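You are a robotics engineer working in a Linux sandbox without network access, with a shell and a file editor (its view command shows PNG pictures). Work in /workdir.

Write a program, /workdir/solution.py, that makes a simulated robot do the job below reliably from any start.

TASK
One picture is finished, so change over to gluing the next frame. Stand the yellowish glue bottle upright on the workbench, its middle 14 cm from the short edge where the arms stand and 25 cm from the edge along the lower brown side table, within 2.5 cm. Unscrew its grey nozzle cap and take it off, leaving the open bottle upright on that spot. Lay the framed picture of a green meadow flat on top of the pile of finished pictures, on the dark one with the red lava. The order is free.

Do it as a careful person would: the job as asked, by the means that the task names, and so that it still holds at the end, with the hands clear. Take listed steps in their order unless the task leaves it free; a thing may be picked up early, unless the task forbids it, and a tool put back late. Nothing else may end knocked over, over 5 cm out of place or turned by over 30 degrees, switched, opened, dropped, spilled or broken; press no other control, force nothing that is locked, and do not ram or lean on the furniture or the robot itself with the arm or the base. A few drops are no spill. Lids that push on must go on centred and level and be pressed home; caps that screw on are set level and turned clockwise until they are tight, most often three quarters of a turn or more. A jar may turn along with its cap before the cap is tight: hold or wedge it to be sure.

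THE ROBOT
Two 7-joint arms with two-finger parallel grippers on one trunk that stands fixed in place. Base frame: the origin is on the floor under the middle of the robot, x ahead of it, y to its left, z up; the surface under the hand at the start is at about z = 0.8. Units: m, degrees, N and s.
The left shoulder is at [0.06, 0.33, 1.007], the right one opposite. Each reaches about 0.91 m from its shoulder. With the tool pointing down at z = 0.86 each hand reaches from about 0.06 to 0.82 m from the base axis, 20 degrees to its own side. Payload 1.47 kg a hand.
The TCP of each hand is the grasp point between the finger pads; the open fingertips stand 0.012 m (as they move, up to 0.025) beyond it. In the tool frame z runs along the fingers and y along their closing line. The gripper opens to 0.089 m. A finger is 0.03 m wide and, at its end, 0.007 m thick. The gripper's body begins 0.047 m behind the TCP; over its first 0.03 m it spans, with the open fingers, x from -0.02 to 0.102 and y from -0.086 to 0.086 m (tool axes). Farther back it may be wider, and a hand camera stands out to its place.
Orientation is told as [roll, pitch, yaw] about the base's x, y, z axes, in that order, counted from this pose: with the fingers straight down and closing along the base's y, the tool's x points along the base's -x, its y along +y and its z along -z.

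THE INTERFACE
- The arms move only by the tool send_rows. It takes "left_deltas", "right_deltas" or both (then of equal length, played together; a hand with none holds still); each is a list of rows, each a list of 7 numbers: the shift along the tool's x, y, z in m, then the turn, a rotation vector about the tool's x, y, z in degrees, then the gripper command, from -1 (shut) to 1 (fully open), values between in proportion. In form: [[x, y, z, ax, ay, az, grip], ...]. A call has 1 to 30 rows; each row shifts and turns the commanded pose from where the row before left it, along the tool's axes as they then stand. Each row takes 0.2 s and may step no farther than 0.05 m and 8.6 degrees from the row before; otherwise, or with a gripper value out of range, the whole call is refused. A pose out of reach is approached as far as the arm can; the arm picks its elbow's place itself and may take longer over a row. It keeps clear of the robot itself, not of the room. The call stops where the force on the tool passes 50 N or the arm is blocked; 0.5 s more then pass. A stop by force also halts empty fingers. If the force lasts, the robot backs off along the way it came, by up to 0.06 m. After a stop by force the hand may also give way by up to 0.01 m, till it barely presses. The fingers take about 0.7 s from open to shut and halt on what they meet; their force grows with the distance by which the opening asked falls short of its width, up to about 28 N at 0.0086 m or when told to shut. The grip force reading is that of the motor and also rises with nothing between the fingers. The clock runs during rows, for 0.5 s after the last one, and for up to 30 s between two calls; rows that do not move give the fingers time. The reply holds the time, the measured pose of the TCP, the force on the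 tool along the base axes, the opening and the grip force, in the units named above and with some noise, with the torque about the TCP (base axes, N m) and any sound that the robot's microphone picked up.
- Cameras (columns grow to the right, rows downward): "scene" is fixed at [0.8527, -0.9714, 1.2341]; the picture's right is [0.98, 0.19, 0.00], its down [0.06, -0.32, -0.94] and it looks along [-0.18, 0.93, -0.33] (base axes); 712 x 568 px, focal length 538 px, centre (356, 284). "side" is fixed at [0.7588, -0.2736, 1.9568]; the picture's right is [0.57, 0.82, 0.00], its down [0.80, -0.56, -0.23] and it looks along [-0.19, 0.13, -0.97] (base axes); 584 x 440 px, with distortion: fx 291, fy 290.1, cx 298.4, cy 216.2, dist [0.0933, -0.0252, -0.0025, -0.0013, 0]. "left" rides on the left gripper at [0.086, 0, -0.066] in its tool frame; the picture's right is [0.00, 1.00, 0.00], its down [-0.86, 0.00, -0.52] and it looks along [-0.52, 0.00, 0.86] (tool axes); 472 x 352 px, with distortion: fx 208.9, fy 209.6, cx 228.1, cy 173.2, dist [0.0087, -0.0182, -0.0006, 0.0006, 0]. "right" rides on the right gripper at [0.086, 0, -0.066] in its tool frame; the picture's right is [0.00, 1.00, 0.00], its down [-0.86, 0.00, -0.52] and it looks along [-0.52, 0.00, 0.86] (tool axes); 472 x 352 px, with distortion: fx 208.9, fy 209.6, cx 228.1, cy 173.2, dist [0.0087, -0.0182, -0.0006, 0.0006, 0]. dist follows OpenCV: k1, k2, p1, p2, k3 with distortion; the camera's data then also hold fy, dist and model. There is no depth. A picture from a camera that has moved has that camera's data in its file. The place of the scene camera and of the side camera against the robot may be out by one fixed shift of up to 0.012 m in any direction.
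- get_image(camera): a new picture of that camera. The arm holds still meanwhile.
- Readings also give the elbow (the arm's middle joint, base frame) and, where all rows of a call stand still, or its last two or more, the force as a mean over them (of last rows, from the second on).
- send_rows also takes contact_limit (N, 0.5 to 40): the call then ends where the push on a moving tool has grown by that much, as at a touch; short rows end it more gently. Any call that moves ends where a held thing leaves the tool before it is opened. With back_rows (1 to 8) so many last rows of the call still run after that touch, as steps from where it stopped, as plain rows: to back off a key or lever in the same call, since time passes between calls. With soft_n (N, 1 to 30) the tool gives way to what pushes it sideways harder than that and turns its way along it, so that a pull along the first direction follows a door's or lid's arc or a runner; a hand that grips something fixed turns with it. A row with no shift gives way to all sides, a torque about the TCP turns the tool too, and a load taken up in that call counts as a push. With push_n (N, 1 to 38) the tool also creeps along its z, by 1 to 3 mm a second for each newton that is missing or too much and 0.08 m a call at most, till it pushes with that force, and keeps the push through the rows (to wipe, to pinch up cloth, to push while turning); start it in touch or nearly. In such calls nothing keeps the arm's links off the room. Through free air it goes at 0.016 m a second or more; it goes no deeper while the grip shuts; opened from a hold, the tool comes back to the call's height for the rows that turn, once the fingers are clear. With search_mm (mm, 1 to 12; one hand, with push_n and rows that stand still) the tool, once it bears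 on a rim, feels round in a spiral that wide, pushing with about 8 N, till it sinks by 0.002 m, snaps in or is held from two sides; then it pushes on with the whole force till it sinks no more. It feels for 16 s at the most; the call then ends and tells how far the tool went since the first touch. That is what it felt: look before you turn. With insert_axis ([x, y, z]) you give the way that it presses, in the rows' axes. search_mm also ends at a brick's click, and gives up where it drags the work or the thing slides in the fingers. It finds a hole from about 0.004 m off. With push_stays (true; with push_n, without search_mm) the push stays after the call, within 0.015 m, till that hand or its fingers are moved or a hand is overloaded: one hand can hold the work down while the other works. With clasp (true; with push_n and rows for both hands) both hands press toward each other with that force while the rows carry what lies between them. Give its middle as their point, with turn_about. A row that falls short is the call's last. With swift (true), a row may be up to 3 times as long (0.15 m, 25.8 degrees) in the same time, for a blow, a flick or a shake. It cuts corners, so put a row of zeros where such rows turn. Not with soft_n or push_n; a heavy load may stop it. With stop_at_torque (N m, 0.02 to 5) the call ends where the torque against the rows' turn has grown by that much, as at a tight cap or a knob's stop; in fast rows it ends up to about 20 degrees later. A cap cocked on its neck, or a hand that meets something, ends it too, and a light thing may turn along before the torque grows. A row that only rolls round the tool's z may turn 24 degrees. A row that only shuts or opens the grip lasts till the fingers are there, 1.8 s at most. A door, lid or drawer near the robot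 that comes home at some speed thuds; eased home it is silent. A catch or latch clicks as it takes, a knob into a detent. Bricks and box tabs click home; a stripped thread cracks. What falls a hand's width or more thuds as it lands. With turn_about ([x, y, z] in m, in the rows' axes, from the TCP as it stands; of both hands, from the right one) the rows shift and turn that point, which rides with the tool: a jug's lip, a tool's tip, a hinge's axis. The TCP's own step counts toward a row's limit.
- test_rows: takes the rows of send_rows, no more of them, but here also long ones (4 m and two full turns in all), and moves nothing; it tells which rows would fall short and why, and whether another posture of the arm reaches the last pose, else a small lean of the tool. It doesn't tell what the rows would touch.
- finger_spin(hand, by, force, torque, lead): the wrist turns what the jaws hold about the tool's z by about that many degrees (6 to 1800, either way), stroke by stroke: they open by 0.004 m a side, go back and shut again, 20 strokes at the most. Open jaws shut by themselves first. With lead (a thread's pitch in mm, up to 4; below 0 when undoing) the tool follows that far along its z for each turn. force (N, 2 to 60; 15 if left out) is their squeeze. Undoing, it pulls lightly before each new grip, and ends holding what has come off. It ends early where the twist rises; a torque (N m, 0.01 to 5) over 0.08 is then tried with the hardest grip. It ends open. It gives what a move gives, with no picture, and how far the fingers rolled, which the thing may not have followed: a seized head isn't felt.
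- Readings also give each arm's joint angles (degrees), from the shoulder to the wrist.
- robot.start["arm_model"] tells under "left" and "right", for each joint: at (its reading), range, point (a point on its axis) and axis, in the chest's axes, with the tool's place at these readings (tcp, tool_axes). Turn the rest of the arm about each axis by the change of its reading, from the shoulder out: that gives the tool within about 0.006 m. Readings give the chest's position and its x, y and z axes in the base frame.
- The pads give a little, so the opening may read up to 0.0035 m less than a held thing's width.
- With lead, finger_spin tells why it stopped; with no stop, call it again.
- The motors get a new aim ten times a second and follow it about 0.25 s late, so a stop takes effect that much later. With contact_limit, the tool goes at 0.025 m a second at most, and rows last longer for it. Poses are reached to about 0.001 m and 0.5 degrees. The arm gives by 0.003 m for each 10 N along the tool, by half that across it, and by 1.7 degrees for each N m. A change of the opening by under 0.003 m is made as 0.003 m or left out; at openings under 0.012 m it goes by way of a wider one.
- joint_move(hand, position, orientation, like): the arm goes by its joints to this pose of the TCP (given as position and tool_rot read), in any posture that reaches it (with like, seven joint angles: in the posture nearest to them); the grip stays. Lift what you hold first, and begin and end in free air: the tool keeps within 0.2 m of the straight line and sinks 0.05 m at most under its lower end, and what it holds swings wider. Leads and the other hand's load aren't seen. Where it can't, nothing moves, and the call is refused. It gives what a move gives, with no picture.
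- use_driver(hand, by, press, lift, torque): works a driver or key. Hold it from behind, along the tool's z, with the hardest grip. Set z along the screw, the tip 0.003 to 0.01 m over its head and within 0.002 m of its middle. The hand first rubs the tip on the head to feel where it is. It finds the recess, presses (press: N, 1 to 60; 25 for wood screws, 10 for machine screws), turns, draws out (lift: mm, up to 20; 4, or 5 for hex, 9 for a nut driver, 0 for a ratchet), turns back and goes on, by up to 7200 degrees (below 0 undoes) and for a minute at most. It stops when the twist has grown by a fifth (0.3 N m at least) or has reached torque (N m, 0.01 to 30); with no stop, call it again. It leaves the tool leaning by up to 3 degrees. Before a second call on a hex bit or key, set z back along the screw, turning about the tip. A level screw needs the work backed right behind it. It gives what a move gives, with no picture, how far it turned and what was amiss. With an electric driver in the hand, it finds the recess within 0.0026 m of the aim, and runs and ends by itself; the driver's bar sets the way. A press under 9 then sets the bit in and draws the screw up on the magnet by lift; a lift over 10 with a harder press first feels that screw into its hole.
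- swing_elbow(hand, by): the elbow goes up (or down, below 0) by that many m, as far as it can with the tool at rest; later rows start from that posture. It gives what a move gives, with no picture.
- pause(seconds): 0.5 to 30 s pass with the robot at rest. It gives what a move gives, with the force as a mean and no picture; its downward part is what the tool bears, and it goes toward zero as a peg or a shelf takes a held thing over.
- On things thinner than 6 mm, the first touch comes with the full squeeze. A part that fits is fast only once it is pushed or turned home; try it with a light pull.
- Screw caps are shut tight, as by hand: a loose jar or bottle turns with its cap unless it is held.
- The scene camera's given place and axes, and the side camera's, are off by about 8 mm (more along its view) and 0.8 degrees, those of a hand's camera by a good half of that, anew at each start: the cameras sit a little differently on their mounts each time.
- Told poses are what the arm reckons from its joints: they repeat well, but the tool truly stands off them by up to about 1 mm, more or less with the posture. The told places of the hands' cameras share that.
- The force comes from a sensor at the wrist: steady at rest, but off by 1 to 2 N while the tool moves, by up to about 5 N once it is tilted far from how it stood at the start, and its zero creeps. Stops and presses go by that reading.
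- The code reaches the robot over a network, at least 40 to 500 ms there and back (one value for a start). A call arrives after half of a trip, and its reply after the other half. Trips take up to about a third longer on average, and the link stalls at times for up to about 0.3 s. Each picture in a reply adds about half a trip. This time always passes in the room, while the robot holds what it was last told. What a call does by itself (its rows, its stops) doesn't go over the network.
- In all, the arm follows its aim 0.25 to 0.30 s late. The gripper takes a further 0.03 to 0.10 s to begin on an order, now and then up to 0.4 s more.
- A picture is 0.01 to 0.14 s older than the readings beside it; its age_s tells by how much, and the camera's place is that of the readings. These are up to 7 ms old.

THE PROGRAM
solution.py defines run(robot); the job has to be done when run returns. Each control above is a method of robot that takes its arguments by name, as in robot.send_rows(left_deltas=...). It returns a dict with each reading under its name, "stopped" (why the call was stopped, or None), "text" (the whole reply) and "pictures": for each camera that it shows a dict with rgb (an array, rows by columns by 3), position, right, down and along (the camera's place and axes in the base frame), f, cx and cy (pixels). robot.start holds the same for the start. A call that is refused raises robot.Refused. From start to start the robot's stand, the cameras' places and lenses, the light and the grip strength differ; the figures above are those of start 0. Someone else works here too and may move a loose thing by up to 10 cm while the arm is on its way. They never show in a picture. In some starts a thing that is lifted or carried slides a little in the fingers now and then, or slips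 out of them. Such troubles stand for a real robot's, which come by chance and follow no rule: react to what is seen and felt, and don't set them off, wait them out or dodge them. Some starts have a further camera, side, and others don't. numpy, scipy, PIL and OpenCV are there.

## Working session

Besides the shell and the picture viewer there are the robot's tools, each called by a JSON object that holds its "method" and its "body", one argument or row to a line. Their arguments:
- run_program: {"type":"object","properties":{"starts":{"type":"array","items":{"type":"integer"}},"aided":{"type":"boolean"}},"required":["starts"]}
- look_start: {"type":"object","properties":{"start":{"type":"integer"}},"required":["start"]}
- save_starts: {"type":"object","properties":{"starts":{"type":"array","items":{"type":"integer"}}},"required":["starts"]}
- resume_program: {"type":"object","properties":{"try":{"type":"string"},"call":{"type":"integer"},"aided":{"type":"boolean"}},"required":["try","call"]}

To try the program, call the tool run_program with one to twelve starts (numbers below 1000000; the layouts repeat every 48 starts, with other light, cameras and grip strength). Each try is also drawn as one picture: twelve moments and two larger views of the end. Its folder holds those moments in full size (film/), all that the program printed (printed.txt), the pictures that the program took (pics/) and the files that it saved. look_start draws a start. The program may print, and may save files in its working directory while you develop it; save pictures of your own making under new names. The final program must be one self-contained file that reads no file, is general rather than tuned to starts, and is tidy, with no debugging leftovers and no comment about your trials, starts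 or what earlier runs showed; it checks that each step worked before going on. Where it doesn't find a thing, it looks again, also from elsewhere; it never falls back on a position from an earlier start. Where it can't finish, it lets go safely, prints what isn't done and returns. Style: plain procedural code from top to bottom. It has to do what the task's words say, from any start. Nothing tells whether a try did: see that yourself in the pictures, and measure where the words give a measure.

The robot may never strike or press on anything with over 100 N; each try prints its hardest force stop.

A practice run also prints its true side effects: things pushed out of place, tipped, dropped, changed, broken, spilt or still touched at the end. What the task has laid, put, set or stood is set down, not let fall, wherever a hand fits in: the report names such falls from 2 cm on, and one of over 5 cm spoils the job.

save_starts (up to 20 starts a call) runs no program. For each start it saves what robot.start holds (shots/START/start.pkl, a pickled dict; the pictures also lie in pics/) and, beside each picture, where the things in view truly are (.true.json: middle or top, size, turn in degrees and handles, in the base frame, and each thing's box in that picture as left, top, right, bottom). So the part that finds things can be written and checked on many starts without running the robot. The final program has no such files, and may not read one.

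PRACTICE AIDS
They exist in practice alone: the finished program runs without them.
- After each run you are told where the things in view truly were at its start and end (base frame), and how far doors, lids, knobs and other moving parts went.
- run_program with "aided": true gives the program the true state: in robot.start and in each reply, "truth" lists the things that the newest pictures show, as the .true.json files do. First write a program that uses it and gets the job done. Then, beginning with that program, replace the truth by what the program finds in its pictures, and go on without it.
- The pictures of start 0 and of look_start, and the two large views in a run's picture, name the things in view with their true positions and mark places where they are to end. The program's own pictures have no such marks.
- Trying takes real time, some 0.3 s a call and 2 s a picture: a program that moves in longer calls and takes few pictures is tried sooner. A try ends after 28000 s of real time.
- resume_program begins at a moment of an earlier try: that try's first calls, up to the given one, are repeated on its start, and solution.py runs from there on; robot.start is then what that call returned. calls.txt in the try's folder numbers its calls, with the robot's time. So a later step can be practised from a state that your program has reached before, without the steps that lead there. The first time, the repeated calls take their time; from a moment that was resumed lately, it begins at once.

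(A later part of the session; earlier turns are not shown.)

{"method": "run_program", "body": {
  "starts": [0,1,2,3,4,5,7,8,9,10,12,13],
  "aided": true
}}

```text
start 0: the program ran to its end; ended at 65 s after 28 calls; force stops 0; side effects: glue bottle is still touched; picture: runs/007_start0/film.png
truly, at the start (base frame, m): glue bottle middle [0.475, 0.146, 0.834], turned -26.0 degrees; workbench front top [0.49, -0.03, 0.8], turned -90.0 degrees; framed meadow picture middle [0.78, 0.19, 0.877], turned -90.0 degrees; framed volcano picture middle [0.928, -0.202, 0.877], turned -86.0 degrees; nozzle cap middle [0.515, 0.229, 0.834], turned -26.0 degrees; empty picture frame middle [0.438, 0.144, 0.811], turned -92.0 degrees; staple gun middle [0.476, -0.366, 0.811], turned -73.0 degrees; staple gun lever middle [0.432, -0.368, 0.811], turned to -0.0 degrees (shut 0.0, open 26.0)
truly, at the end (base frame, m): glue bottle middle [0.416, -0.155, 0.834], turned -118.0 degrees; workbench front top [0.49, -0.03, 0.8], turned -90.0 degrees; framed meadow picture middle [0.929, -0.204, 0.899], turned -86.0 degrees; framed volcano picture middle [0.928, -0.202, 0.877], turned -86.0 degrees; nozzle cap middle [0.495, -0.201, 0.833], turned -118.0 degrees; staple gun middle [0.476, -0.366, 0.811], turned -73.0 degrees; staple gun lever middle [0.432, -0.368, 0.811], turned to -0.0 degrees (shut 0.0, open 26.0); staple magazine middle [0.512, -0.386, 0.811], slid to 0.0003 (shut 0.0, open 0.09); board offcut middle [0.543, -0.383, 0.801], turned -90.0 degrees; magazine catch middle [0.506, -0.429, 0.811], turned to -0.0 degrees (shut 0.0, open 28.0); empty picture frame middle [0.438, 0.144, 0.811], turned -92.0 degrees; board offcut middle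 [0.469, -0.493, 0.776], turned -90.0 degrees; moulding chip middle [0.508, -0.525, 0.777], turned -90.0 degrees; packing tape roll middle [0.461, -0.538, 0.799], turned -90.0 degrees; staple box middle [0.613, -0.518, 0.789], turned 179.0 degrees; moulding length middle [0.715, -0.449, 0.782], turned -1.0 degrees
truly, parts that move: staple gun lever turns from 0 (shut) to 26 (open) degrees: -0 at the start, -0 to -0 on the way, -0 at the end; staple magazine slides from 0 (shut) to 90 (open) mm: 0.3 at the start, 0.3 to 0.3 on the way, 0.3 at the end; magazine catch turns from 0 (shut) to 28 (open) degrees: -0 at the start, -0 to -0 on the way, -0 at the end
1, 0.2, -0.2] F [0.4, 0.1, 0.0] M [-0.01, 0.06, 0.0] open 0.089 0.0 q [48.3, -44.5, -34.3, 114.1, -23.9, 103.9, -163.4]  
jmove t=50.0 [0.486, 0.1696, 0.9858] [-0.2, -9.9, -115.8] F [-0.2, 0.0, 0.3] M [-0.01, -0.04, 0.01] open 0.089 0.0 q [22.6, -2.1, -6.5, 116.3, 10.2, 68.0, 76.3]  
move t=51.2 [0.4811, 0.1582, 0.9168] [0.3, -10.0, -115.6] F [-0.2, 0.0, 0.1] M [0.0, -0.05, 0.0] open 0.089 0.0 q [23.2, 1.2, -5.3, 124.3, 12.2, 56.1, 75.4]  
move t=55.2 [0.4746, 0.1456, 0.8378] [0.3, -10.0, -115.5] F [-0.3, 0.0, 0.0] M [-0.01, -0.05, 0.0] open 0.089 0.1 q [24.0, 8.6, -3.7, 129.8, 15.5, 43.3, 73.3]  
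      > glue bottle ([0.474, 0.147, 0.834], -26.0, 90)
      > nozzle cap ([0.514, 0.229, 0.834], -26.0, 90)
grip t=56.9 [0.4749, 0.1455, 0.838] [0.4, -10.0, -115.5] F [-0.3, 0.0, -0.1] M [0.0, -0.05, 0.01] open 0.0672 27.7 q [24.0, 8.6, -3.7, 129.8, 15.5, 43.2, 73.3]  
      > glue bottle ([0.474, 0.147, 0.873], -26.0, 90)
      > nozzle cap ([0.514, 0.23, 0.873], -26.0, 90)
move t=57.9 [0.4748, 0.1462, 0.8778] [0.3, -10.0, -115.5] F [-0.1, 0.0, -1.6] M [0.01, -0.03, 0.0] open 0.0672 27.5 q [23.8, 4.2, -4.0, 127.8, 13.6, 49.5, 75.4]  
      > glue bottle ([0.416, -0.155, 0.834], -117.0, 91)
      > nozzle cap ([0.495, -0.201, 0.833], -117.0, 91)
move t=62.1 [0.4526, -0.1724, 0.8919] [0.7, -9.4, 159.6] F [-0.9, 1.1, 7.0] M [0.06, -0.05, 0.0] open 0.0 22.3 q [42.2, 46.2, 13.7, 62.0, -4.3, 80.4, 33.1] STOP stopped in row 15 (left hand): the held thing left the tool; the commanded pose is now the measured one
clock: 62.1
left_position: [0.4526, -0.1724, 0.8919]
left_tool_rot: [0.7, -9.4, 159.6]
left_force: [-0.9, 1.1, 7.0]
left_moment: [0.06, -0.05, 0.0]
left_opening: 0.0
left_grasp_force: 22.3
left_joint angles: [42.2, 46.2, 13.7, 62.0, -4.3, 80.4, 33.1]
left_elbow: [0.234, 0.1549, 1.173]
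right_position: [0.3497, -0.3996, 1.1498]
right_tool_rot: [0.1, 0.1, -0.2]
right_force: [-0.1, 0.0, 0.2]
right_moment: [0.01, -0.01, 0.0]
right_opening: 0.089
right_grasp_force: 0.0
right_joint angles: [48.3, -44.6, -34.3, 114.1, -23.9, 103.9, -163.5]
right_elbow: [-0.034, -0.48, 1.246]
left joints allow a turn about the tool's z of: [220.0, -150.0]
chest position: [-0.0001, 0.0001, 1.0068]
chest axes: [[1.0, 0.0, 0.0002], [0.0, 1.0, -0.0002], [-0.0002, 0.0002, 1.0]]
stopped in row 15 (left hand): the held thing left the tool; the commanded pose is now the measured one
      > glue bottle ([0.416, -0.155, 0.834], -118.0, 90)
      > nozzle cap ([0.495, -0.201, 0.833], -118.0, 90)

start 1: the program ran to its end; ended at 148 s after 46 calls; force stops 0; side effects: none; picture: runs/007_start1/film.png
truly, at the start (base frame, m): glue bottle middle [0.375, 0.146, 0.834], turned -26.0 degrees; workbench front top [0.39, -0.03, 0.8], turned -90.0 degrees; framed meadow picture middle [0.68, 0.19, 0.877], turned -90.0 degrees; framed volcano picture middle [0.828, -0.202, 0.877], turned -86.0 degrees; nozzle cap middle [0.415, 0.229, 0.834], turned -26.0 degrees; empty picture frame middle [0.338, 0.144, 0.811], turned -92.0 degrees; staple gun middle [0.376, -0.366, 0.811], turned -73.0 degrees; staple gun lever middle [0.332, -0.368, 0.811], turned to -0.0 degrees (shut 0.0, open 26.0); pine test block middle [0.68, 0.19, 0.817], turned -90.0 degrees; staple magazine middle [0.412, -0.386, 0.811], slid to 0.0003 (shut 0.0, open 0.09); board offcut middle [0.443, -0.383, 0.801], turned -90.0 degrees; magazine catch middle [0.406, -0.429, 0.811], turned to -0.0 degrees (shut 0.0, open 28.0)
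truly, at the end (base frame, m): glue bottle middle [0.354, -0.171, 0.866], turned 168.0 degrees; workbench front top [0.39, -0.03, 0.8], turned -90.0 degrees; framed meadow picture middle [0.828, -0.202, 0.899], turned -86.0 degrees; framed volcano picture middle [0.828, -0.202, 0.877], turned -86.0 degrees; nozzle cap middle [0.471, -0.171, 0.838], turned 56.0 degrees; staple gun middle [0.376, -0.366, 0.811], turned -73.0 degrees; staple gun lever middle [0.332, -0.368, 0.811], turned to -0.0 degrees (shut 0.0, open 26.0); staple magazine middle [0.412, -0.386, 0.811], slid to 0.0003 (shut 0.0, open 0.09); empty picture frame middle [0.338, 0.144, 0.811], turned -92.0 degrees; board offcut middle [0.443, -0.383, 0.801], turned -90.0 degrees; magazine catch middle [0.406, -0.429, 0.811], turned to -0.0 degrees (shut 0.0, open 28.0); framed night sky picture middle [0.777, -0.194, 0.855], turned -90.0 degrees; framed lagoon picture middle [0.768, -0.198, 0.833], turned -1.0 degrees; framed sunset picture middle [0.78, -0.2, 0.811], turned 0.0 degrees; board offcut middle [0.369, -0.493, 0.776], turned -90.0 degrees; moulding length middle [0.615, -0.449, 0.782], turned -1.0 degrees
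truly, parts that move: staple gun lever turns from 0 (shut) to 26 (open) degrees: -0 at the start, -0 to -0 on the way, -0 at the end; staple magazine slides from 0 (shut) to 90 (open) mm: 0.3 at the start, 0.3 to 0.3 on the way, 0.3 at the end; magazine catch turns from 0 (shut) to 28 (open) degrees: -0 at the start, -0 to -0 on the way, -0 at the end
 0.0, 0.0], [0.0, 1.0, 0.0], [0.0, 0.0, 1.0]]
fingers rolled: -620.0
strokes: 4
stopped: it has come off its thread and is still held
spin t=129.0 [0.3542, -0.1711, 0.962] [-0.4, 0.1, 59.8] F [0.3, -0.4, -0.2] M [0.07, 0.05, -0.01] open 0.0291 27.9 q [100.3, -54.6, -55.6, 139.5, -43.2, 82.1, -172.3] STOP it has come off its thread and is still held
      > glue bottle ([0.354, -0.171, 0.866], 168.0, 0)
      > nozzle cap ([0.355, -0.171, 1.017], 56.0, 0)
move t=131.0 [0.3545, -0.1709, 1.0126] [-0.4, 0.0, 59.8] F [0.3, -0.3, -0.1] M [0.04, 0.04, 0.0] open 0.0291 28.1 q [106.6, -59.5, -51.8, 132.1, -43.1, 93.3, -169.1]  
      > glue bottle ([0.354, -0.172, 0.866], 168.0, 0)
      > nozzle cap ([0.47, -0.17, 1.016], 56.0, 0)
move t=132.6 [0.4696, -0.1695, 1.0119] [-0.4, 0.1, 59.9] F [0.2, -0.1, 0.0] M [0.02, 0.03, 0.0] open 0.0291 28.5 q [123.3, -61.6, -66.3, 112.6, -54.8, 98.3, -175.3]  
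      > glue bottle ([0.354, -0.171, 0.866], 168.0, 0)
      > nozzle cap ([0.471, -0.17, 0.854], 56.0, 0)
move t=134.7 [0.47, -0.17, 0.8491] [-0.4, 0.1, 59.9] F [0.2, -0.2, 0.0] M [0.03, 0.03, 0.0] open 0.0291 27.9 q [122.2, -70.1, -83.8, 126.8, -70.7, 83.1, -170.9]  
      > nozzle cap ([0.471, -0.171, 0.838], 56.0, 0)
move t=137.6 [0.4702, -0.171, 0.8334] [-0.4, 0.1, 59.8] F [0.6, -0.3, 0.3] M [0.04, 0.06, 0.0] open 0.0291 27.6 q [122.3, -70.5, -86.0, 127.5, -72.4, 81.5, -170.6] STOP stopped in row 11 (right hand): the force on the tool changed by as much as was asked; the commanded pose now lies on the row's line, as far along as the tool got
grip t=139.0 [0.4702, -0.171, 0.8333] [-0.4, 0.1, 59.8] F [0.4, -0.3, 0.2] M [0.04, 0.06, 0.0] open 0.0595 0.0 q [122.3, -70.5, -86.0, 127.5, -72.4, 81.5, -170.6]  
      > glue bottle ([0.354, -0.172, 0.866], 168.0, 0)
move t=141.6 [0.4696, -0.1706, 1.0998] [-0.4, 0.0, 59.8] F [0.5, -0.3, -0.3] M [0.05, 0.07, 0.0] open 0.0595 0.0 q [130.4, -60.0, -59.0, 98.3, -53.4, 111.7, -175.4]  
      > glue bottle ([0.354, -0.171, 0.866], 168.0, 0)
grip t=142.8 [0.3494, -0.1704, 0.8665] [0.2, 79.9, 160.2] F [-0.7, 2.0, -0.7] M [-0.05, -0.09, -0.16] open 0.0883 0.0 q [74.5, 26.0, 3.7, 127.1, -115.5, 68.2, 154.7]  
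move t=145.2 [0.2751, -0.1433, 0.8807] [0.3, 79.9, 160.3] F [-0.4, 2.2, -1.0] M [-0.07, -0.14, -0.2] open 0.0883 0.0 q [79.5, 19.3, 9.3, 135.3, -106.5, 74.3, 154.3]  
move t=147.1 [0.2753, -0.1431, 1.0309] [0.1, 79.9, 160.1] F [-0.3, 2.0, -0.9] M [-0.08, -0.12, -0.18] open 0.0883 0.1 q [76.6, -2.9, 10.8, 135.9, -97.8, 66.3, 132.8]

start 2: the program ran to its end; ended at 143 s after 46 calls; force stops 0; side effects: none; picture: runs/007_start2/film.png
truly, at the start (base frame, m): glue bottle middle [0.425, 0.146, 0.834], turned -26.0 degrees; workbench front top [0.44, -0.03, 0.8], turned -90.0 degrees; framed meadow picture middle [0.73, 0.19, 0.877], turned -90.0 degrees; framed volcano picture middle [0.878, -0.202, 0.877], turned -86.0 degrees; nozzle cap middle [0.465, 0.229, 0.834], turned -26.0 degrees; empty picture frame middle [0.388, 0.144, 0.811], turned -92.0 degrees; staple gun middle [0.426, -0.366, 0.811], turned -73.0 degrees; staple gun lever middle [0.382, -0.368, 0.811], turned to -0.0 degrees (shut 0.0, open 26.0); staple magazine middle [0.462, -0.386, 0.811], slid to 0.0003 (shut 0.0, open 0.09); board offcut middle [0.493, -0.383, 0.801], turned -90.0 degrees; magazine catch middle [0.456, -0.429, 0.811], turned to -0.0 degrees (shut 0.0, open 28.0)
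truly, at the end (base frame, m): glue bottle middle [0.404, -0.173, 0.866], turned 167.0 degrees; workbench front top [0.44, -0.03, 0.8], turned -90.0 degrees; framed meadow picture middle [0.879, -0.202, 0.899], turned -86.0 degrees; framed volcano picture middle [0.879, -0.202, 0.877], turned -86.0 degrees; nozzle cap middle [0.519, -0.171, 0.838], turned 5.0 degrees; staple gun middle [0.426, -0.366, 0.811], turned -73.0 degrees; staple gun lever middle [0.382, -0.368, 0.811], turned to -0.0 degrees (shut 0.0, open 26.0); staple magazine middle [0.462, -0.386, 0.811], slid to 0.0003 (shut 0.0, open 0.09); board offcut middle [0.493, -0.383, 0.801], turned -90.0 degrees; empty picture frame middle [0.388, 0.144, 0.811], turned -92.0 degrees; magazine catch middle [0.456, -0.429, 0.811], turned to -0.0 degrees (shut 0.0, open 28.0); framed night sky picture middle [0.827, -0.194, 0.855], turned -90.0 degrees; framed lagoon picture middle [0.818, -0.198, 0.833], turned -1.0 degrees; framed sunset picture middle [0.83, -0.2, 0.811], turned 0.0 degrees; board offcut middle [0.419, -0.493, 0.776], turned -90.0 degrees; moulding length middle [0.665, -0.449, 0.782], turned -1.0 degrees
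truly, parts that move: staple gun lever turns from 0 (shut) to 26 (open) degrees: -0 at the start, -0 to -0 on the way, -0 at the end; staple magazine slides from 0 (shut) to 90 (open) mm: 0.3 at the start, 0.3 to 0.3 on the way, 0.3 at the end; magazine catch turns from 0 (shut) to 28 (open) degrees: -0 at the start, -0 to -0 on the way, -0 at the end
 0.01] open 0.06 0.0 q [36.5, -16.6, -11.2, 136.0, -3.6, 60.3, -132.4]  
      > glue bottle ([0.405, -0.173, 0.866], 167.0, 0)
      > nozzle cap ([0.405, -0.173, 0.967], 6.0, 0)
: [[1.0, 0.0, 0.0], [0.0, 1.0, 0.0], [0.0, 0.0, 1.0]]
fingers rolled: -570.0
strokes: 4
stopped: it has come off its thread and is still held
spin t=126.8 [0.4057, -0.1724, 0.963] [-0.3, -0.2, 9.4] F [0.0, 0.1, -0.5] M [-0.02, 0.0, 0.0] open 0.0293 27.5 q [36.0, -17.3, -10.5, 135.0, -3.8, 61.9, -161.6] STOP it has come off its thread and is still held
      > nozzle cap ([0.405, -0.173, 1.018], 6.0, 0)
move t=128.6 [0.4057, -0.1723, 1.0139] [-0.3, -0.2, 9.4] F [0.1, 0.3, -0.3] M [-0.04, 0.0, 0.01] open 0.0293 28.4 q [36.1, -19.3, -10.0, 128.3, -3.8, 70.6, -161.5]  
      > nozzle cap ([0.52, -0.171, 1.016], 6.0, 0)
move t=130.1 [0.5201, -0.1702, 1.0125] [-0.3, -0.2, 9.4] F [-0.1, 0.4, -0.1] M [-0.06, -0.02, 0.0] open 0.0293 27.9 q [33.6, 1.8, -14.5, 107.4, 0.2, 70.8, -170.3]  
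      > glue bottle ([0.404, -0.173, 0.866], 167.0, 0)
      > nozzle cap ([0.52, -0.17, 0.855], 6.0, 0)
move t=132.0 [0.5203, -0.1697, 0.8508] [-0.2, 0.2, 9.5] F [1.3, -0.2, 1.3] M [0.0, 0.22, 0.06] open 0.0293 28.0 q [31.4, 12.5, -12.5, 122.2, 3.6, 45.8, -172.8]  
      > nozzle cap ([0.52, -0.17, 0.854], 6.0, 0)
move t=133.3 [0.5202, -0.1696, 0.8497] [-0.4, 0.4, 9.5] F [1.3, 0.0, -0.2] M [-0.02, 0.12, 0.04] open 0.0293 27.6 q [31.4, 12.8, -12.4, 122.0, 3.4, 46.1, -172.6] STOP stopped in row 3 (right hand): the force on the tool changed by as much as was asked; the commanded pose now lies on the row's line, as far along as the tool got
      > nozzle cap ([0.519, -0.171, 0.838], 5.0, 0)
grip t=134.7 [0.5202, -0.1695, 0.8502] [-0.3, 0.2, 9.5] F [1.8, 0.3, 1.1] M [-0.04, 0.25, 0.01] open 0.0605 0.0 q [31.4, 12.6, -12.4, 122.2, 3.3, 45.8, -172.6]  
move t=137.2 [0.5182, -0.1705, 1.0991] [-0.4, -0.3, 9.5] F [-0.2, 0.1, -0.2] M [-0.01, -0.04, 0.0] open 0.0605 0.1 q [30.1, 1.6, -10.8, 93.5, -0.2, 84.8, -170.2]  
grip t=138.4 [0.3985, -0.1712, 0.868] [-0.5, 80.0, 159.7] F [-0.9, -0.3, -0.5] M [0.01, -0.14, 0.08] open 0.0883 0.1 q [93.6, 30.1, -23.9, 122.7, -115.9, 54.6, 159.6]  
move t=140.7 [0.3239, -0.1439, 0.8816] [-0.4, 79.9, 159.7] F [-1.1, -0.3, -0.6] M [0.01, -0.16, 0.09] open 0.0883 0.0 q [99.9, 21.0, -19.7, 133.4, -109.3, 62.7, 157.1]  
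move t=142.7 [0.3244, -0.1451, 1.0323] [-1.0, 79.8, 159.1] F [-1.0, -0.1, -0.6] M [0.0, -0.17, 0.04] open 0.0883 0.1 q [98.1, -1.7, -18.4, 134.1, -103.8, 61.4, 132.9]

start 3: the program ran to its end; ended at 154 s after 46 calls; force stops 0; side effects: none; picture: runs/007_start3/film.png
truly, at the start (base frame, m): glue bottle middle [0.475, 0.146, 0.834], turned -26.0 degrees; workbench front top [0.49, -0.03, 0.8], turned -90.0 degrees; framed meadow picture middle [0.78, 0.19, 0.877], turned -90.0 degrees; framed volcano picture middle [0.928, -0.202, 0.877], turned -86.0 degrees; empty picture frame middle [0.438, 0.144, 0.811], turned -92.0 degrees; nozzle cap middle [0.515, 0.229, 0.834], turned -26.0 degrees; staple gun middle [0.476, -0.366, 0.811], turned -73.0 degrees; staple gun lever middle [0.432, -0.368, 0.811], turned to -0.0 degrees (shut 0.0, open 26.0); staple magazine middle [0.512, -0.386, 0.811], slid to 0.0003 (shut 0.0, open 0.09)
truly, at the end (base frame, m): glue bottle middle [0.455, -0.172, 0.866], turned 167.0 degrees; workbench front top [0.49, -0.03, 0.8], turned -90.0 degrees; framed meadow picture middle [0.928, -0.202, 0.899], turned -86.0 degrees; framed volcano picture middle [0.928, -0.202, 0.877], turned -86.0 degrees; nozzle cap middle [0.57, -0.171, 0.838], turned -3.0 degrees; staple gun middle [0.476, -0.366, 0.811], turned -73.0 degrees; staple gun lever middle [0.432, -0.368, 0.811], turned to -0.0 degrees (shut 0.0, open 26.0); staple magazine middle [0.512, -0.386, 0.811], slid to 0.0003 (shut 0.0, open 0.09); empty picture frame middle [0.438, 0.144, 0.811], turned -92.0 degrees; board offcut middle [0.543, -0.383, 0.801], turned -90.0 degrees; magazine catch middle [0.506, -0.429, 0.811], turned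 to -0.0 degrees (shut 0.0, open 28.0); framed night sky picture middle [0.877, -0.195, 0.855], turned -90.0 degrees; framed lagoon picture middle [0.868, -0.198, 0.833], turned -1.0 degrees; framed sunset picture middle [0.88, -0.2, 0.811], turned 0.0 degrees; board offcut middle [0.469, -0.493, 0.776], turned -90.0 degrees; moulding length middle [0.715, -0.449, 0.782], turned -1.0 degrees
truly, parts that move: staple gun lever turns from 0 (shut) to 26 (open) degrees: -0 at the start, -0 to -0 on the way, -0 at the end; staple magazine slides from 0 (shut) to 90 (open) mm: 0.3 at the start, 0.3 to 0.3 on the way, 0.3 at the end; magazine catch turns from 0 (shut) to 28 (open) degrees: -0 at the start, -0 to -0 on the way, -0 at the end
6.7]  
      > glue bottle ([0.456, -0.172, 0.866], 167.0, 0)
      > nozzle cap ([0.456, -0.171, 0.967], -2.0, 0)
: [[1.0, 0.0, 0.0], [0.0, 1.0, 0.0], [0.0, 0.0, 1.0]]
fingers rolled: -560.0
strokes: 4
stopped: it has come off its thread and is still held
spin t=135.8 [0.4566, -0.1709, 0.9629] [-0.6, -0.2, -0.6] F [-0.2, -0.2, 0.1] M [0.03, -0.03, -0.01] open 0.0295 28.2 q [25.0, -7.7, -2.7, 126.1, -1.1, 61.6, -156.6] STOP it has come off its thread and is still held
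      > nozzle cap ([0.456, -0.171, 1.017], -2.0, 0)
move t=137.8 [0.4566, -0.1712, 1.0126] [-0.6, -0.2, -0.6] F [-0.1, -0.3, -0.2] M [0.06, -0.02, 0.0] open 0.0295 28.0 q [24.9, -9.6, -2.6, 119.8, -1.1, 69.9, -156.6]  
      > nozzle cap ([0.57, -0.17, 1.017], -2.0, 0)
move t=139.7 [0.5699, -0.1699, 1.0129] [-0.5, -0.2, -0.6] F [0.2, -0.2, 0.0] M [0.03, 0.02, -0.01] open 0.0295 27.6 q [21.9, 11.2, -4.7, 95.6, 0.3, 73.2, -162.2]  
      > glue bottle ([0.455, -0.172, 0.866], 167.0, 0)
      > nozzle cap ([0.57, -0.17, 0.855], -2.0, 1)
move t=141.8 [0.5702, -0.1699, 0.8512] [-0.5, 0.2, -0.6] F [4.3, -0.4, 0.5] M [0.07, 0.32, 0.05] open 0.0295 27.6 q [20.3, 20.2, -3.0, 110.6, 0.9, 49.5, -162.5]  
move t=143.3 [0.5701, -0.1696, 0.8505] [-0.5, 0.5, -0.5] F [0.8, -0.2, 0.1] M [0.04, 0.08, 0.01] open 0.0295 28.2 q [20.2, 20.5, -2.9, 110.3, 0.9, 49.9, -162.6] STOP stopped in row 3 (right hand): the force on the tool changed by as much as was asked; the commanded pose now lies on the row's line, as far along as the tool got
      > glue bottle ([0.454, -0.172, 0.866], 167.0, 0)
      > nozzle cap ([0.57, -0.171, 0.838], -3.0, 0)
grip t=144.6 [0.5692, -0.1706, 0.851] [-0.6, 0.2, -0.5] F [2.4, -0.3, 0.8] M [0.02, 0.28, 0.02] open 0.0604 0.0 q [20.3, 20.1, -3.0, 110.9, 0.7, 49.5, -162.4]  
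      > glue bottle ([0.455, -0.172, 0.866], 167.0, 0)
move t=147.4 [0.5682, -0.1696, 1.0992] [-0.6, -0.2, -0.6] F [0.1, -0.2, -0.3] M [0.04, 0.0, 0.01] open 0.0604 0.1 q [18.9, 11.8, -1.2, 80.7, -0.4, 87.5, -161.7]  
grip t=148.8 [0.4487, -0.1705, 0.8661] [-0.1, 80.1, 159.9] F [-1.4, 0.0, -0.7] M [-0.02, -0.14, -0.03] open 0.0883 0.2 q [82.9, 32.1, -19.4, 118.5, -122.8, 52.9, 160.5]  
move t=151.5 [0.3744, -0.1435, 0.8799] [-0.2, 80.1, 159.8] F [-1.4, 0.3, -0.6] M [-0.03, -0.13, -0.08] open 0.0883 0.0 q [88.7, 22.3, -15.8, 131.0, -117.1, 60.5, 158.4]  
move t=153.4 [0.375, -0.1429, 1.0292] [-0.3, 80.0, 159.7] F [-1.8, 0.1, -0.2] M [0.0, -0.09, -0.03] open 0.0883 0.1 q [86.6, 0.7, -15.0, 131.8, -110.1, 55.2, 135.3]

start 4: the program ran to its end; ended at 162 s after 46 calls; force stops 0; side effects: none; picture: runs/007_start4/film.png
truly, at the start (base frame, m): glue bottle middle [0.375, 0.146, 0.834], turned -26.0 degrees; workbench front top [0.39, -0.03, 0.8], turned -90.0 degrees; framed meadow picture middle [0.68, 0.19, 0.877], turned -90.0 degrees; framed volcano picture middle [0.828, -0.202, 0.877], turned -86.0 degrees; nozzle cap middle [0.415, 0.229, 0.834], turned -26.0 degrees; empty picture frame middle [0.338, 0.144, 0.811], turned -92.0 degrees; staple gun middle [0.376, -0.366, 0.811], turned -73.0 degrees; staple gun lever middle [0.332, -0.368, 0.811], turned to -0.0 degrees (shut 0.0, open 26.0); pine test block middle [0.68, 0.19, 0.817], turned -90.0 degrees; staple magazine middle [0.412, -0.386, 0.811], slid to 0.0003 (shut 0.0, open 0.09); board offcut middle [0.443, -0.383, 0.801], turned -90.0 degrees; magazine catch middle [0.406, -0.429, 0.811], turned to -0.0 degrees (shut 0.0, open 28.0)
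truly, at the end (base frame, m): glue bottle middle [0.329, -0.162, 0.866], turned 175.0 degrees; workbench front top [0.39, -0.03, 0.8], turned -90.0 degrees; framed meadow picture middle [0.828, -0.204, 0.899], turned -86.0 degrees; framed volcano picture middle [0.828, -0.202, 0.877], turned -86.0 degrees; nozzle cap middle [0.329, -0.162, 0.959], turned 17.0 degrees; staple gun middle [0.376, -0.366, 0.811], turned -73.0 degrees; staple gun lever middle [0.332, -0.368, 0.811], turned to -0.0 degrees (shut 0.0, open 26.0); staple magazine middle [0.412, -0.386, 0.811], slid to 0.0003 (shut 0.0, open 0.09); board offcut middle [0.443, -0.383, 0.801], turned -90.0 degrees; empty picture frame middle [0.338, 0.144, 0.811], turned -92.0 degrees; magazine catch middle [0.406, -0.429, 0.811], turned to -0.0 degrees (shut 0.0, open 28.0); framed night sky picture middle [0.777, -0.194, 0.855], turned -90.0 degrees; framed lagoon picture middle [0.768, -0.198, 0.833], turned -1.0 degrees; framed sunset picture middle [0.78, -0.2, 0.811], turned 0.0 degrees; board offcut middle [0.369, -0.493, 0.776], turned -90.0 degrees; moulding length middle [0.615, -0.449, 0.782], turned -1.0 degrees
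truly, parts that move: staple gun lever turns from 0 (shut) to 26 (open) degrees: -0 at the start, -0 to -0 on the way, -0 at the end; staple magazine slides from 0 (shut) to 90 (open) mm: 0.3 at the start, 0.3 to 0.3 on the way, 0.3 at the end; magazine catch turns from 0 (shut) to 28 (open) degrees: -0 at the start, -0 to -0 on the way, -0 at the end
 -0.172, 0.96], 8.0, 0)
: [[1.0, 0.0, 0.0], [0.0, 1.0, 0.0], [0.0, 0.0, 1.0]]
fingers rolled: -800.0
strokes: 5
spin t=143.2 [0.3532, -0.1721, 0.9606] [0.0, -0.4, 57.8] F [0.0, 0.0, 0.1] M [0.0, -0.02, -0.01] open 0.0448 0.1 q [93.7, -49.1, -52.9, 140.8, -38.2, 76.9, -175.3]  
      > glue bottle ([0.355, -0.175, 0.883], 168.0, 2)
      > nozzle cap ([0.353, -0.173, 0.977], 9.0, 2)
move t=144.9 [0.3526, -0.1725, 1.0092] [0.0, -0.1, 57.8] F [-0.5, -3.0, -16.9] M [-0.03, -0.04, -0.04] open 0.008 27.4 q [101.6, -55.5, -50.9, 133.4, -39.8, 89.3, -170.5]  
      > glue bottle ([0.359, -0.174, 0.874], 177.0, 29)
      > nozzle cap ([0.401, -0.189, 0.956], 21.0, 29)
move t=146.6 [0.4712, -0.1681, 1.013] [0.1, -0.4, 57.9] F [0.3, 0.3, -0.1] M [-0.05, 0.03, -0.01] open 0.0 18.8 q [121.5, -57.9, -67.6, 112.6, -51.9, 95.0, -175.4] STOP stopped in row 4 (right hand): the held thing left the tool; the commanded pose is now the measured one
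move t=148.5 [0.4686, -0.1705, 0.8494] [0.1, -0.2, 57.8] F [0.0, 0.2, 0.1] M [-0.02, -0.01, 0.0] open 0.0 18.6 q [121.0, -64.8, -85.4, 127.5, -67.0, 78.2, -170.7]  
move t=152.1 [0.4709, -0.1697, 0.8246] [0.0, -0.3, 57.8] F [-0.1, 0.3, 0.6] M [-0.02, 0.0, -0.02] open 0.0 18.5 q [122.3, -66.6, -88.8, 127.9, -70.5, 76.5, -169.7] STOP stopped in row 15 (right hand): the force on the tool changed by as much as was asked; the commanded pose now lies on the row's line, as far along as the tool got
grip t=153.3 [0.4712, -0.1698, 0.8244] [0.0, -0.3, 57.8] F [-0.1, 0.2, 0.1] M [-0.02, -0.02, -0.01] open 0.0596 0.0 q [122.3, -66.6, -88.9, 127.9, -70.6, 76.4, -169.7]  
move t=156.0 [0.47, -0.1698, 1.1005] [0.0, -0.4, 57.8] F [-0.2, 0.3, -0.1] M [-0.04, -0.04, -0.02] open 0.0596 0.0 q [128.3, -57.2, -60.5, 98.5, -50.7, 108.9, -175.2]  
      > glue bottle ([0.339, -0.164, 0.87], 175.0, 10)
      > nozzle cap ([0.354, -0.167, 0.963], 17.0, 10)
grip t=157.1 [0.3493, -0.1705, 0.866] [-1.4, 80.0, 158.8] F [-0.8, 0.8, -1.1] M [-0.06, -0.16, -0.04] open 0.0888 0.1 q [75.3, 26.2, 3.0, 126.9, -115.0, 68.1, 154.5]  
      > glue bottle ([0.329, -0.162, 0.866], 175.0, 0)
      > nozzle cap ([0.329, -0.162, 0.959], 17.0, 0)
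move t=159.4 [0.2756, -0.1435, 0.8796] [-1.5, 79.9, 158.7] F [-0.1, 0.8, -1.3] M [-0.08, -0.19, -0.05] open 0.0888 0.0 q [80.4, 19.6, 8.5, 135.1, -106.2, 74.3, 154.1]  
move t=161.3 [0.2749, -0.1447, 1.0308] [-1.3, 79.9, 158.9] F [-0.4, 0.8, -1.3] M [-0.08, -0.19, -0.05] open 0.0888 0.1 q [77.5, -2.5, 10.1, 135.5, -97.6, 66.6, 132.5]

start 5: the program ran to its end; ended at 168 s after 46 calls; force stops 0; side effects: none; picture: runs/007_start5/film.png
truly, at the start (base frame, m): glue bottle middle [0.425, 0.146, 0.834], turned -26.0 degrees; workbench front top [0.44, -0.03, 0.8], turned -90.0 degrees; framed meadow picture middle [0.73, 0.19, 0.877], turned -90.0 degrees; framed volcano picture middle [0.878, -0.202, 0.877], turned -86.0 degrees; nozzle cap middle [0.465, 0.229, 0.834], turned -26.0 degrees; empty picture frame middle [0.388, 0.144, 0.811], turned -92.0 degrees; staple gun middle [0.426, -0.366, 0.811], turned -73.0 degrees; staple gun lever middle [0.382, -0.368, 0.811], turned to -0.0 degrees (shut 0.0, open 26.0); staple magazine middle [0.462, -0.386, 0.811], slid to 0.0003 (shut 0.0, open 0.09); board offcut middle [0.493, -0.383, 0.801], turned -90.0 degrees; magazine catch middle [0.456, -0.429, 0.811], turned to -0.0 degrees (shut 0.0, open 28.0); pine test block middle [0.73, 0.19, 0.817], turned -90.0 degrees; board offcut middle [0.419, -0.493, 0.776], turned -90.0 degrees; framed night sky picture middle [0.827, -0.194, 0.855], turned -90.0 degrees; framed lagoon picture middle [0.818, -0.198, 0.833], turned -1.0 degrees
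truly, at the end (base frame, m): glue bottle middle [0.404, -0.173, 0.866], turned 167.0 degrees; workbench front top [0.44, -0.03, 0.8], turned -90.0 degrees; framed meadow picture middle [0.878, -0.2, 0.899], turned -86.0 degrees; framed volcano picture middle [0.879, -0.201, 0.877], turned -86.0 degrees; nozzle cap middle [0.474, -0.226, 0.81], turned -92.0 degrees; staple gun middle [0.426, -0.366, 0.811], turned -73.0 degrees; staple gun lever middle [0.382, -0.368, 0.811], turned to -0.0 degrees (shut 0.0, open 26.0); staple magazine middle [0.462, -0.386, 0.811], slid to 0.0003 (shut 0.0, open 0.09); board offcut middle [0.493, -0.383, 0.801], turned -90.0 degrees; empty picture frame middle [0.388, 0.144, 0.811], turned -92.0 degrees; magazine catch middle [0.456, -0.429, 0.811], turned to -0.0 degrees (shut 0.0, open 28.0); framed night sky picture middle [0.827, -0.194, 0.855], turned -90.0 degrees; framed lagoon picture middle [0.818, -0.198, 0.833], turned -1.0 degrees; framed sunset picture middle [0.83, -0.2, 0.811], turned 0.0 degrees; board offcut middle [0.419, -0.493, 0.776], turned -90.0 degrees; moulding length middle [0.665, -0.449, 0.782], turned -1.0 degrees
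truly, parts that move: staple gun lever turns from 0 (shut) to 26 (open) degrees: -0 at the start, -0 to -0 on the way, -0 at the end; staple magazine slides from 0 (shut) to 90 (open) mm: 0.3 at the start, 0.3 to 0.3 on the way, 0.3 at the end; magazine catch turns from 0 (shut) to 28 (open) degrees: -0 at the start, -0 to -0 on the way, -0 at the end
3.6, 60.5, -132.3]  
      > glue bottle ([0.404, -0.173, 0.868], 167.0, 0)
      > nozzle cap ([0.405, -0.173, 0.969], 34.0, 0)
: [[1.0, 0.0, 0.0], [0.0, 1.0, 0.0], [0.0, 0.0, 1.0]]
fingers rolled: -750.0
strokes: 5
stopped: it has come off its thread and is still held
spin t=149.2 [0.4042, -0.1724, 0.9655] [-0.4, -0.1, 9.5] F [-0.1, -0.1, 0.0] M [0.01, -0.01, -0.01] open 0.0293 27.7 q [35.6, -17.5, -9.9, 134.8, -3.8, 62.5, -161.6] STOP it has come off its thread and is still held
      > nozzle cap ([0.404, -0.173, 1.019], 34.0, 0)
move t=151.3 [0.4041, -0.1725, 1.0155] [-0.4, -0.1, 9.5] F [-0.1, 0.1, -0.3] M [-0.01, -0.03, 0.0] open 0.0293 27.5 q [35.6, -19.5, -9.4, 128.2, -3.8, 71.1, -161.5]  
      > nozzle cap ([0.521, -0.17, 1.018], 34.0, 0)
move t=153.2 [0.5204, -0.1698, 1.0146] [-0.5, -0.1, 9.5] F [0.2, 0.0, 0.1] M [0.0, 0.03, 0.01] open 0.0293 28.2 q [33.1, 1.9, -14.0, 106.8, 0.0, 71.3, -170.3]  
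      > glue bottle ([0.403, -0.173, 0.867], 167.0, 0)
      > nozzle cap ([0.52, -0.17, 0.855], 34.0, 0)
move t=155.4 [0.5202, -0.17, 0.8511] [-0.4, 0.1, 9.5] F [1.1, -0.3, 1.2] M [0.03, 0.22, 0.0] open 0.0293 28.2 q [31.0, 12.4, -12.1, 122.2, 3.1, 45.9, -172.5]  
      > nozzle cap ([0.521, -0.17, 0.853], 34.0, 0)
move t=156.9 [0.5207, -0.1699, 0.8497] [-0.4, 0.2, 9.5] F [1.8, -0.1, 0.0] M [0.01, 0.15, 0.01] open 0.0293 28.3 q [30.9, 12.7, -12.0, 122.1, 3.1, 45.7, -172.5] STOP stopped in row 3 (right hand): the force on the tool changed by as much as was asked; the commanded pose now lies on the row's line, as far along as the tool got
      > glue bottle ([0.404, -0.173, 0.866], 167.0, 0)
      > nozzle cap ([0.474, -0.226, 0.81], -92.0, 102)
grip t=158.3 [0.5205, -0.1698, 0.85] [-0.4, 0.3, 9.5] F [0.6, 0.0, 0.3] M [-0.01, 0.07, 0.01] open 0.0605 0.0 q [30.9, 12.7, -12.0, 122.1, 3.2, 45.9, -172.5]  
move t=161.0 [0.5175, -0.1704, 1.0993] [-0.4, 0.1, 9.6] F [0.1, 0.0, -0.2] M [0.0, 0.01, -0.01] open 0.0605 0.0 q [29.6, 1.7, -10.3, 93.3, -0.1, 85.2, -170.4]  
grip t=162.4 [0.4004, -0.1716, 0.8666] [1.0, 80.1, 160.9] F [0.5, 0.0, -0.2] M [-0.02, -0.02, -0.04] open 0.0885 0.0 q [93.0, 30.3, -23.6, 122.6, -116.9, 54.6, 160.3]  
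move t=165.1 [0.3258, -0.1441, 0.8803] [1.0, 80.0, 160.8] F [0.2, -0.1, 0.1] M [0.01, 0.02, -0.01] open 0.0885 0.0 q [99.3, 21.2, -19.3, 133.4, -110.1, 62.7, 157.8]  
move t=167.2 [0.3267, -0.1447, 1.0302] [0.8, 80.0, 160.6] F [-0.1, -0.2, 0.6] M [0.03, 0.07, 0.01] open 0.0885 0.2 q [97.4, -1.5, -18.2, 134.3, -104.7, 60.9, 133.9]

start 7: the program ran to its end; ended at 154 s after 46 calls; force stops 0; side effects: none; picture: runs/007_start7/film.png
truly, at the start (base frame, m): glue bottle middle [0.375, 0.146, 0.834], turned -26.0 degrees; workbench front top [0.39, -0.03, 0.8], turned -90.0 degrees; framed meadow picture middle [0.68, 0.19, 0.877], turned -90.0 degrees; framed volcano picture middle [0.828, -0.202, 0.877], turned -86.0 degrees; nozzle cap middle [0.415, 0.229, 0.834], turned -26.0 degrees; empty picture frame middle [0.338, 0.144, 0.811], turned -92.0 degrees; staple gun middle [0.376, -0.366, 0.811], turned -73.0 degrees; staple gun lever middle [0.332, -0.368, 0.811], turned to -0.0 degrees (shut 0.0, open 26.0)
truly, at the end (base frame, m): glue bottle middle [0.355, -0.173, 0.866], turned 169.0 degrees; workbench front top [0.39, -0.03, 0.8], turned -90.0 degrees; framed meadow picture middle [0.828, -0.2, 0.899], turned -86.0 degrees; framed volcano picture middle [0.828, -0.202, 0.877], turned -86.0 degrees; nozzle cap middle [0.47, -0.169, 0.838], turned -8.0 degrees; staple gun middle [0.376, -0.366, 0.811], turned -73.0 degrees; staple gun lever middle [0.332, -0.368, 0.811], turned to -0.0 degrees (shut 0.0, open 26.0); staple magazine middle [0.412, -0.386, 0.811], slid to 0.0003 (shut 0.0, open 0.09); empty picture frame middle [0.338, 0.144, 0.811], turned -92.0 degrees; framed night sky picture middle [0.777,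 -0.194, 0.855], turned -90.0 degrees; framed lagoon picture middle [0.768, -0.198, 0.833], turned -1.0 degrees; framed sunset picture middle [0.78, -0.2, 0.811], turned 0.0 degrees; board offcut middle [0.369, -0.493, 0.776], turned -90.0 degrees; moulding length middle [0.615, -0.449, 0.782], turned -1.0 degrees
truly, parts that move: staple gun lever turns from 0 (shut) to 26 (open) degrees: -0 at the start, -0 to -0 on the way, -0 at the end; staple magazine slides from 0 (shut) to 90 (open) mm: 0.3 at the start, 0.3 to 0.3 on the way, 0.3 at the end; magazine catch turns from 0 (shut) to 28 (open) degrees: -0 at the start, -0 to -0 on the way, -0 at the end
M [-0.01, -0.05, 0.0] open 0.0602 0.1 q [43.5, -26.5, -13.8, 143.9, -7.0, 62.1, -125.6]  
      > glue bottle ([0.354, -0.173, 0.867], 169.0, 0)
      > nozzle cap ([0.355, -0.173, 0.969], -8.0, 0)
: [[1.0, 0.0, 0.0], [0.0, 1.0, 0.0], [0.0, 0.0, 1.0]]
fingers rolled: -800.0
strokes: 5
stopped: it has come off its thread and is still held
spin t=137.9 [0.3545, -0.1733, 0.9668] [-0.3, 0.1, 59.0] F [-0.4, 0.0, -0.1] M [0.0, -0.06, -0.01] open 0.0294 27.9 q [99.6, -54.4, -54.9, 138.9, -42.4, 82.6, -172.1] STOP it has come off its thread and is still held
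      > nozzle cap ([0.355, -0.173, 1.019], -8.0, 0)
move t=139.5 [0.3545, -0.1728, 1.0174] [-0.3, 0.1, 59.0] F [-0.4, -0.2, -0.2] M [0.03, -0.06, 0.0] open 0.0291 28.0 q [105.9, -58.8, -51.3, 131.4, -42.2, 93.5, -169.0]  
      > nozzle cap ([0.471, -0.169, 1.018], -8.0, 0)
move t=140.9 [0.4705, -0.1696, 1.0159] [-0.3, 0.2, 59.0] F [-0.3, 0.2, -0.1] M [0.0, -0.03, -0.01] open 0.0291 28.0 q [122.9, -59.8, -66.7, 111.8, -53.5, 97.7, -175.5]  
      > nozzle cap ([0.47, -0.17, 0.852], -8.0, 0)
move t=142.7 [0.4694, -0.1697, 0.8503] [-0.4, 0.1, 59.0] F [0.2, -0.2, -0.1] M [0.03, 0.03, 0.0] open 0.0291 27.6 q [122.0, -68.3, -84.2, 126.9, -69.5, 81.8, -170.5]  
      > nozzle cap ([0.47, -0.169, 0.838], -8.0, 0)
move t=145.2 [0.4696, -0.1697, 0.8364] [-0.3, 0.1, 59.0] F [-0.3, -0.4, 0.4] M [0.04, -0.02, 0.01] open 0.0291 27.9 q [122.3, -68.7, -86.2, 127.4, -70.9, 80.3, -170.2] STOP stopped in row 10 (right hand): the force on the tool changed by as much as was asked; the commanded pose now lies on the row's line, as far along as the tool got
grip t=146.3 [0.4696, -0.1697, 0.8363] [-0.3, 0.2, 59.0] F [-0.3, -0.2, 0.0] M [0.04, -0.03, 0.01] open 0.0605 0.2 q [122.3, -68.7, -86.2, 127.4, -70.9, 80.3, -170.2]  
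move t=148.7 [0.4696, -0.1702, 1.1004] [-0.3, 0.1, 59.1] F [-0.3, -0.2, -0.5] M [0.03, -0.04, 0.0] open 0.0605 0.0 q [129.8, -58.8, -59.6, 98.2, -52.4, 110.8, -175.3]  
      > glue bottle ([0.355, -0.173, 0.866], 169.0, 0)
grip t=149.7 [0.35, -0.1712, 0.8666] [0.2, 80.2, 160.5] F [0.4, 0.1, -0.1] M [-0.01, -0.01, -0.04] open 0.0883 0.1 q [75.3, 26.3, 3.0, 126.7, -115.1, 68.3, 154.8]  
move t=151.9 [0.2755, -0.1445, 0.8809] [0.2, 80.2, 160.4] F [0.6, 0.1, -0.1] M [0.0, -0.01, -0.05] open 0.0883 0.0 q [80.4, 19.7, 8.6, 134.9, -106.2, 74.6, 154.3]  
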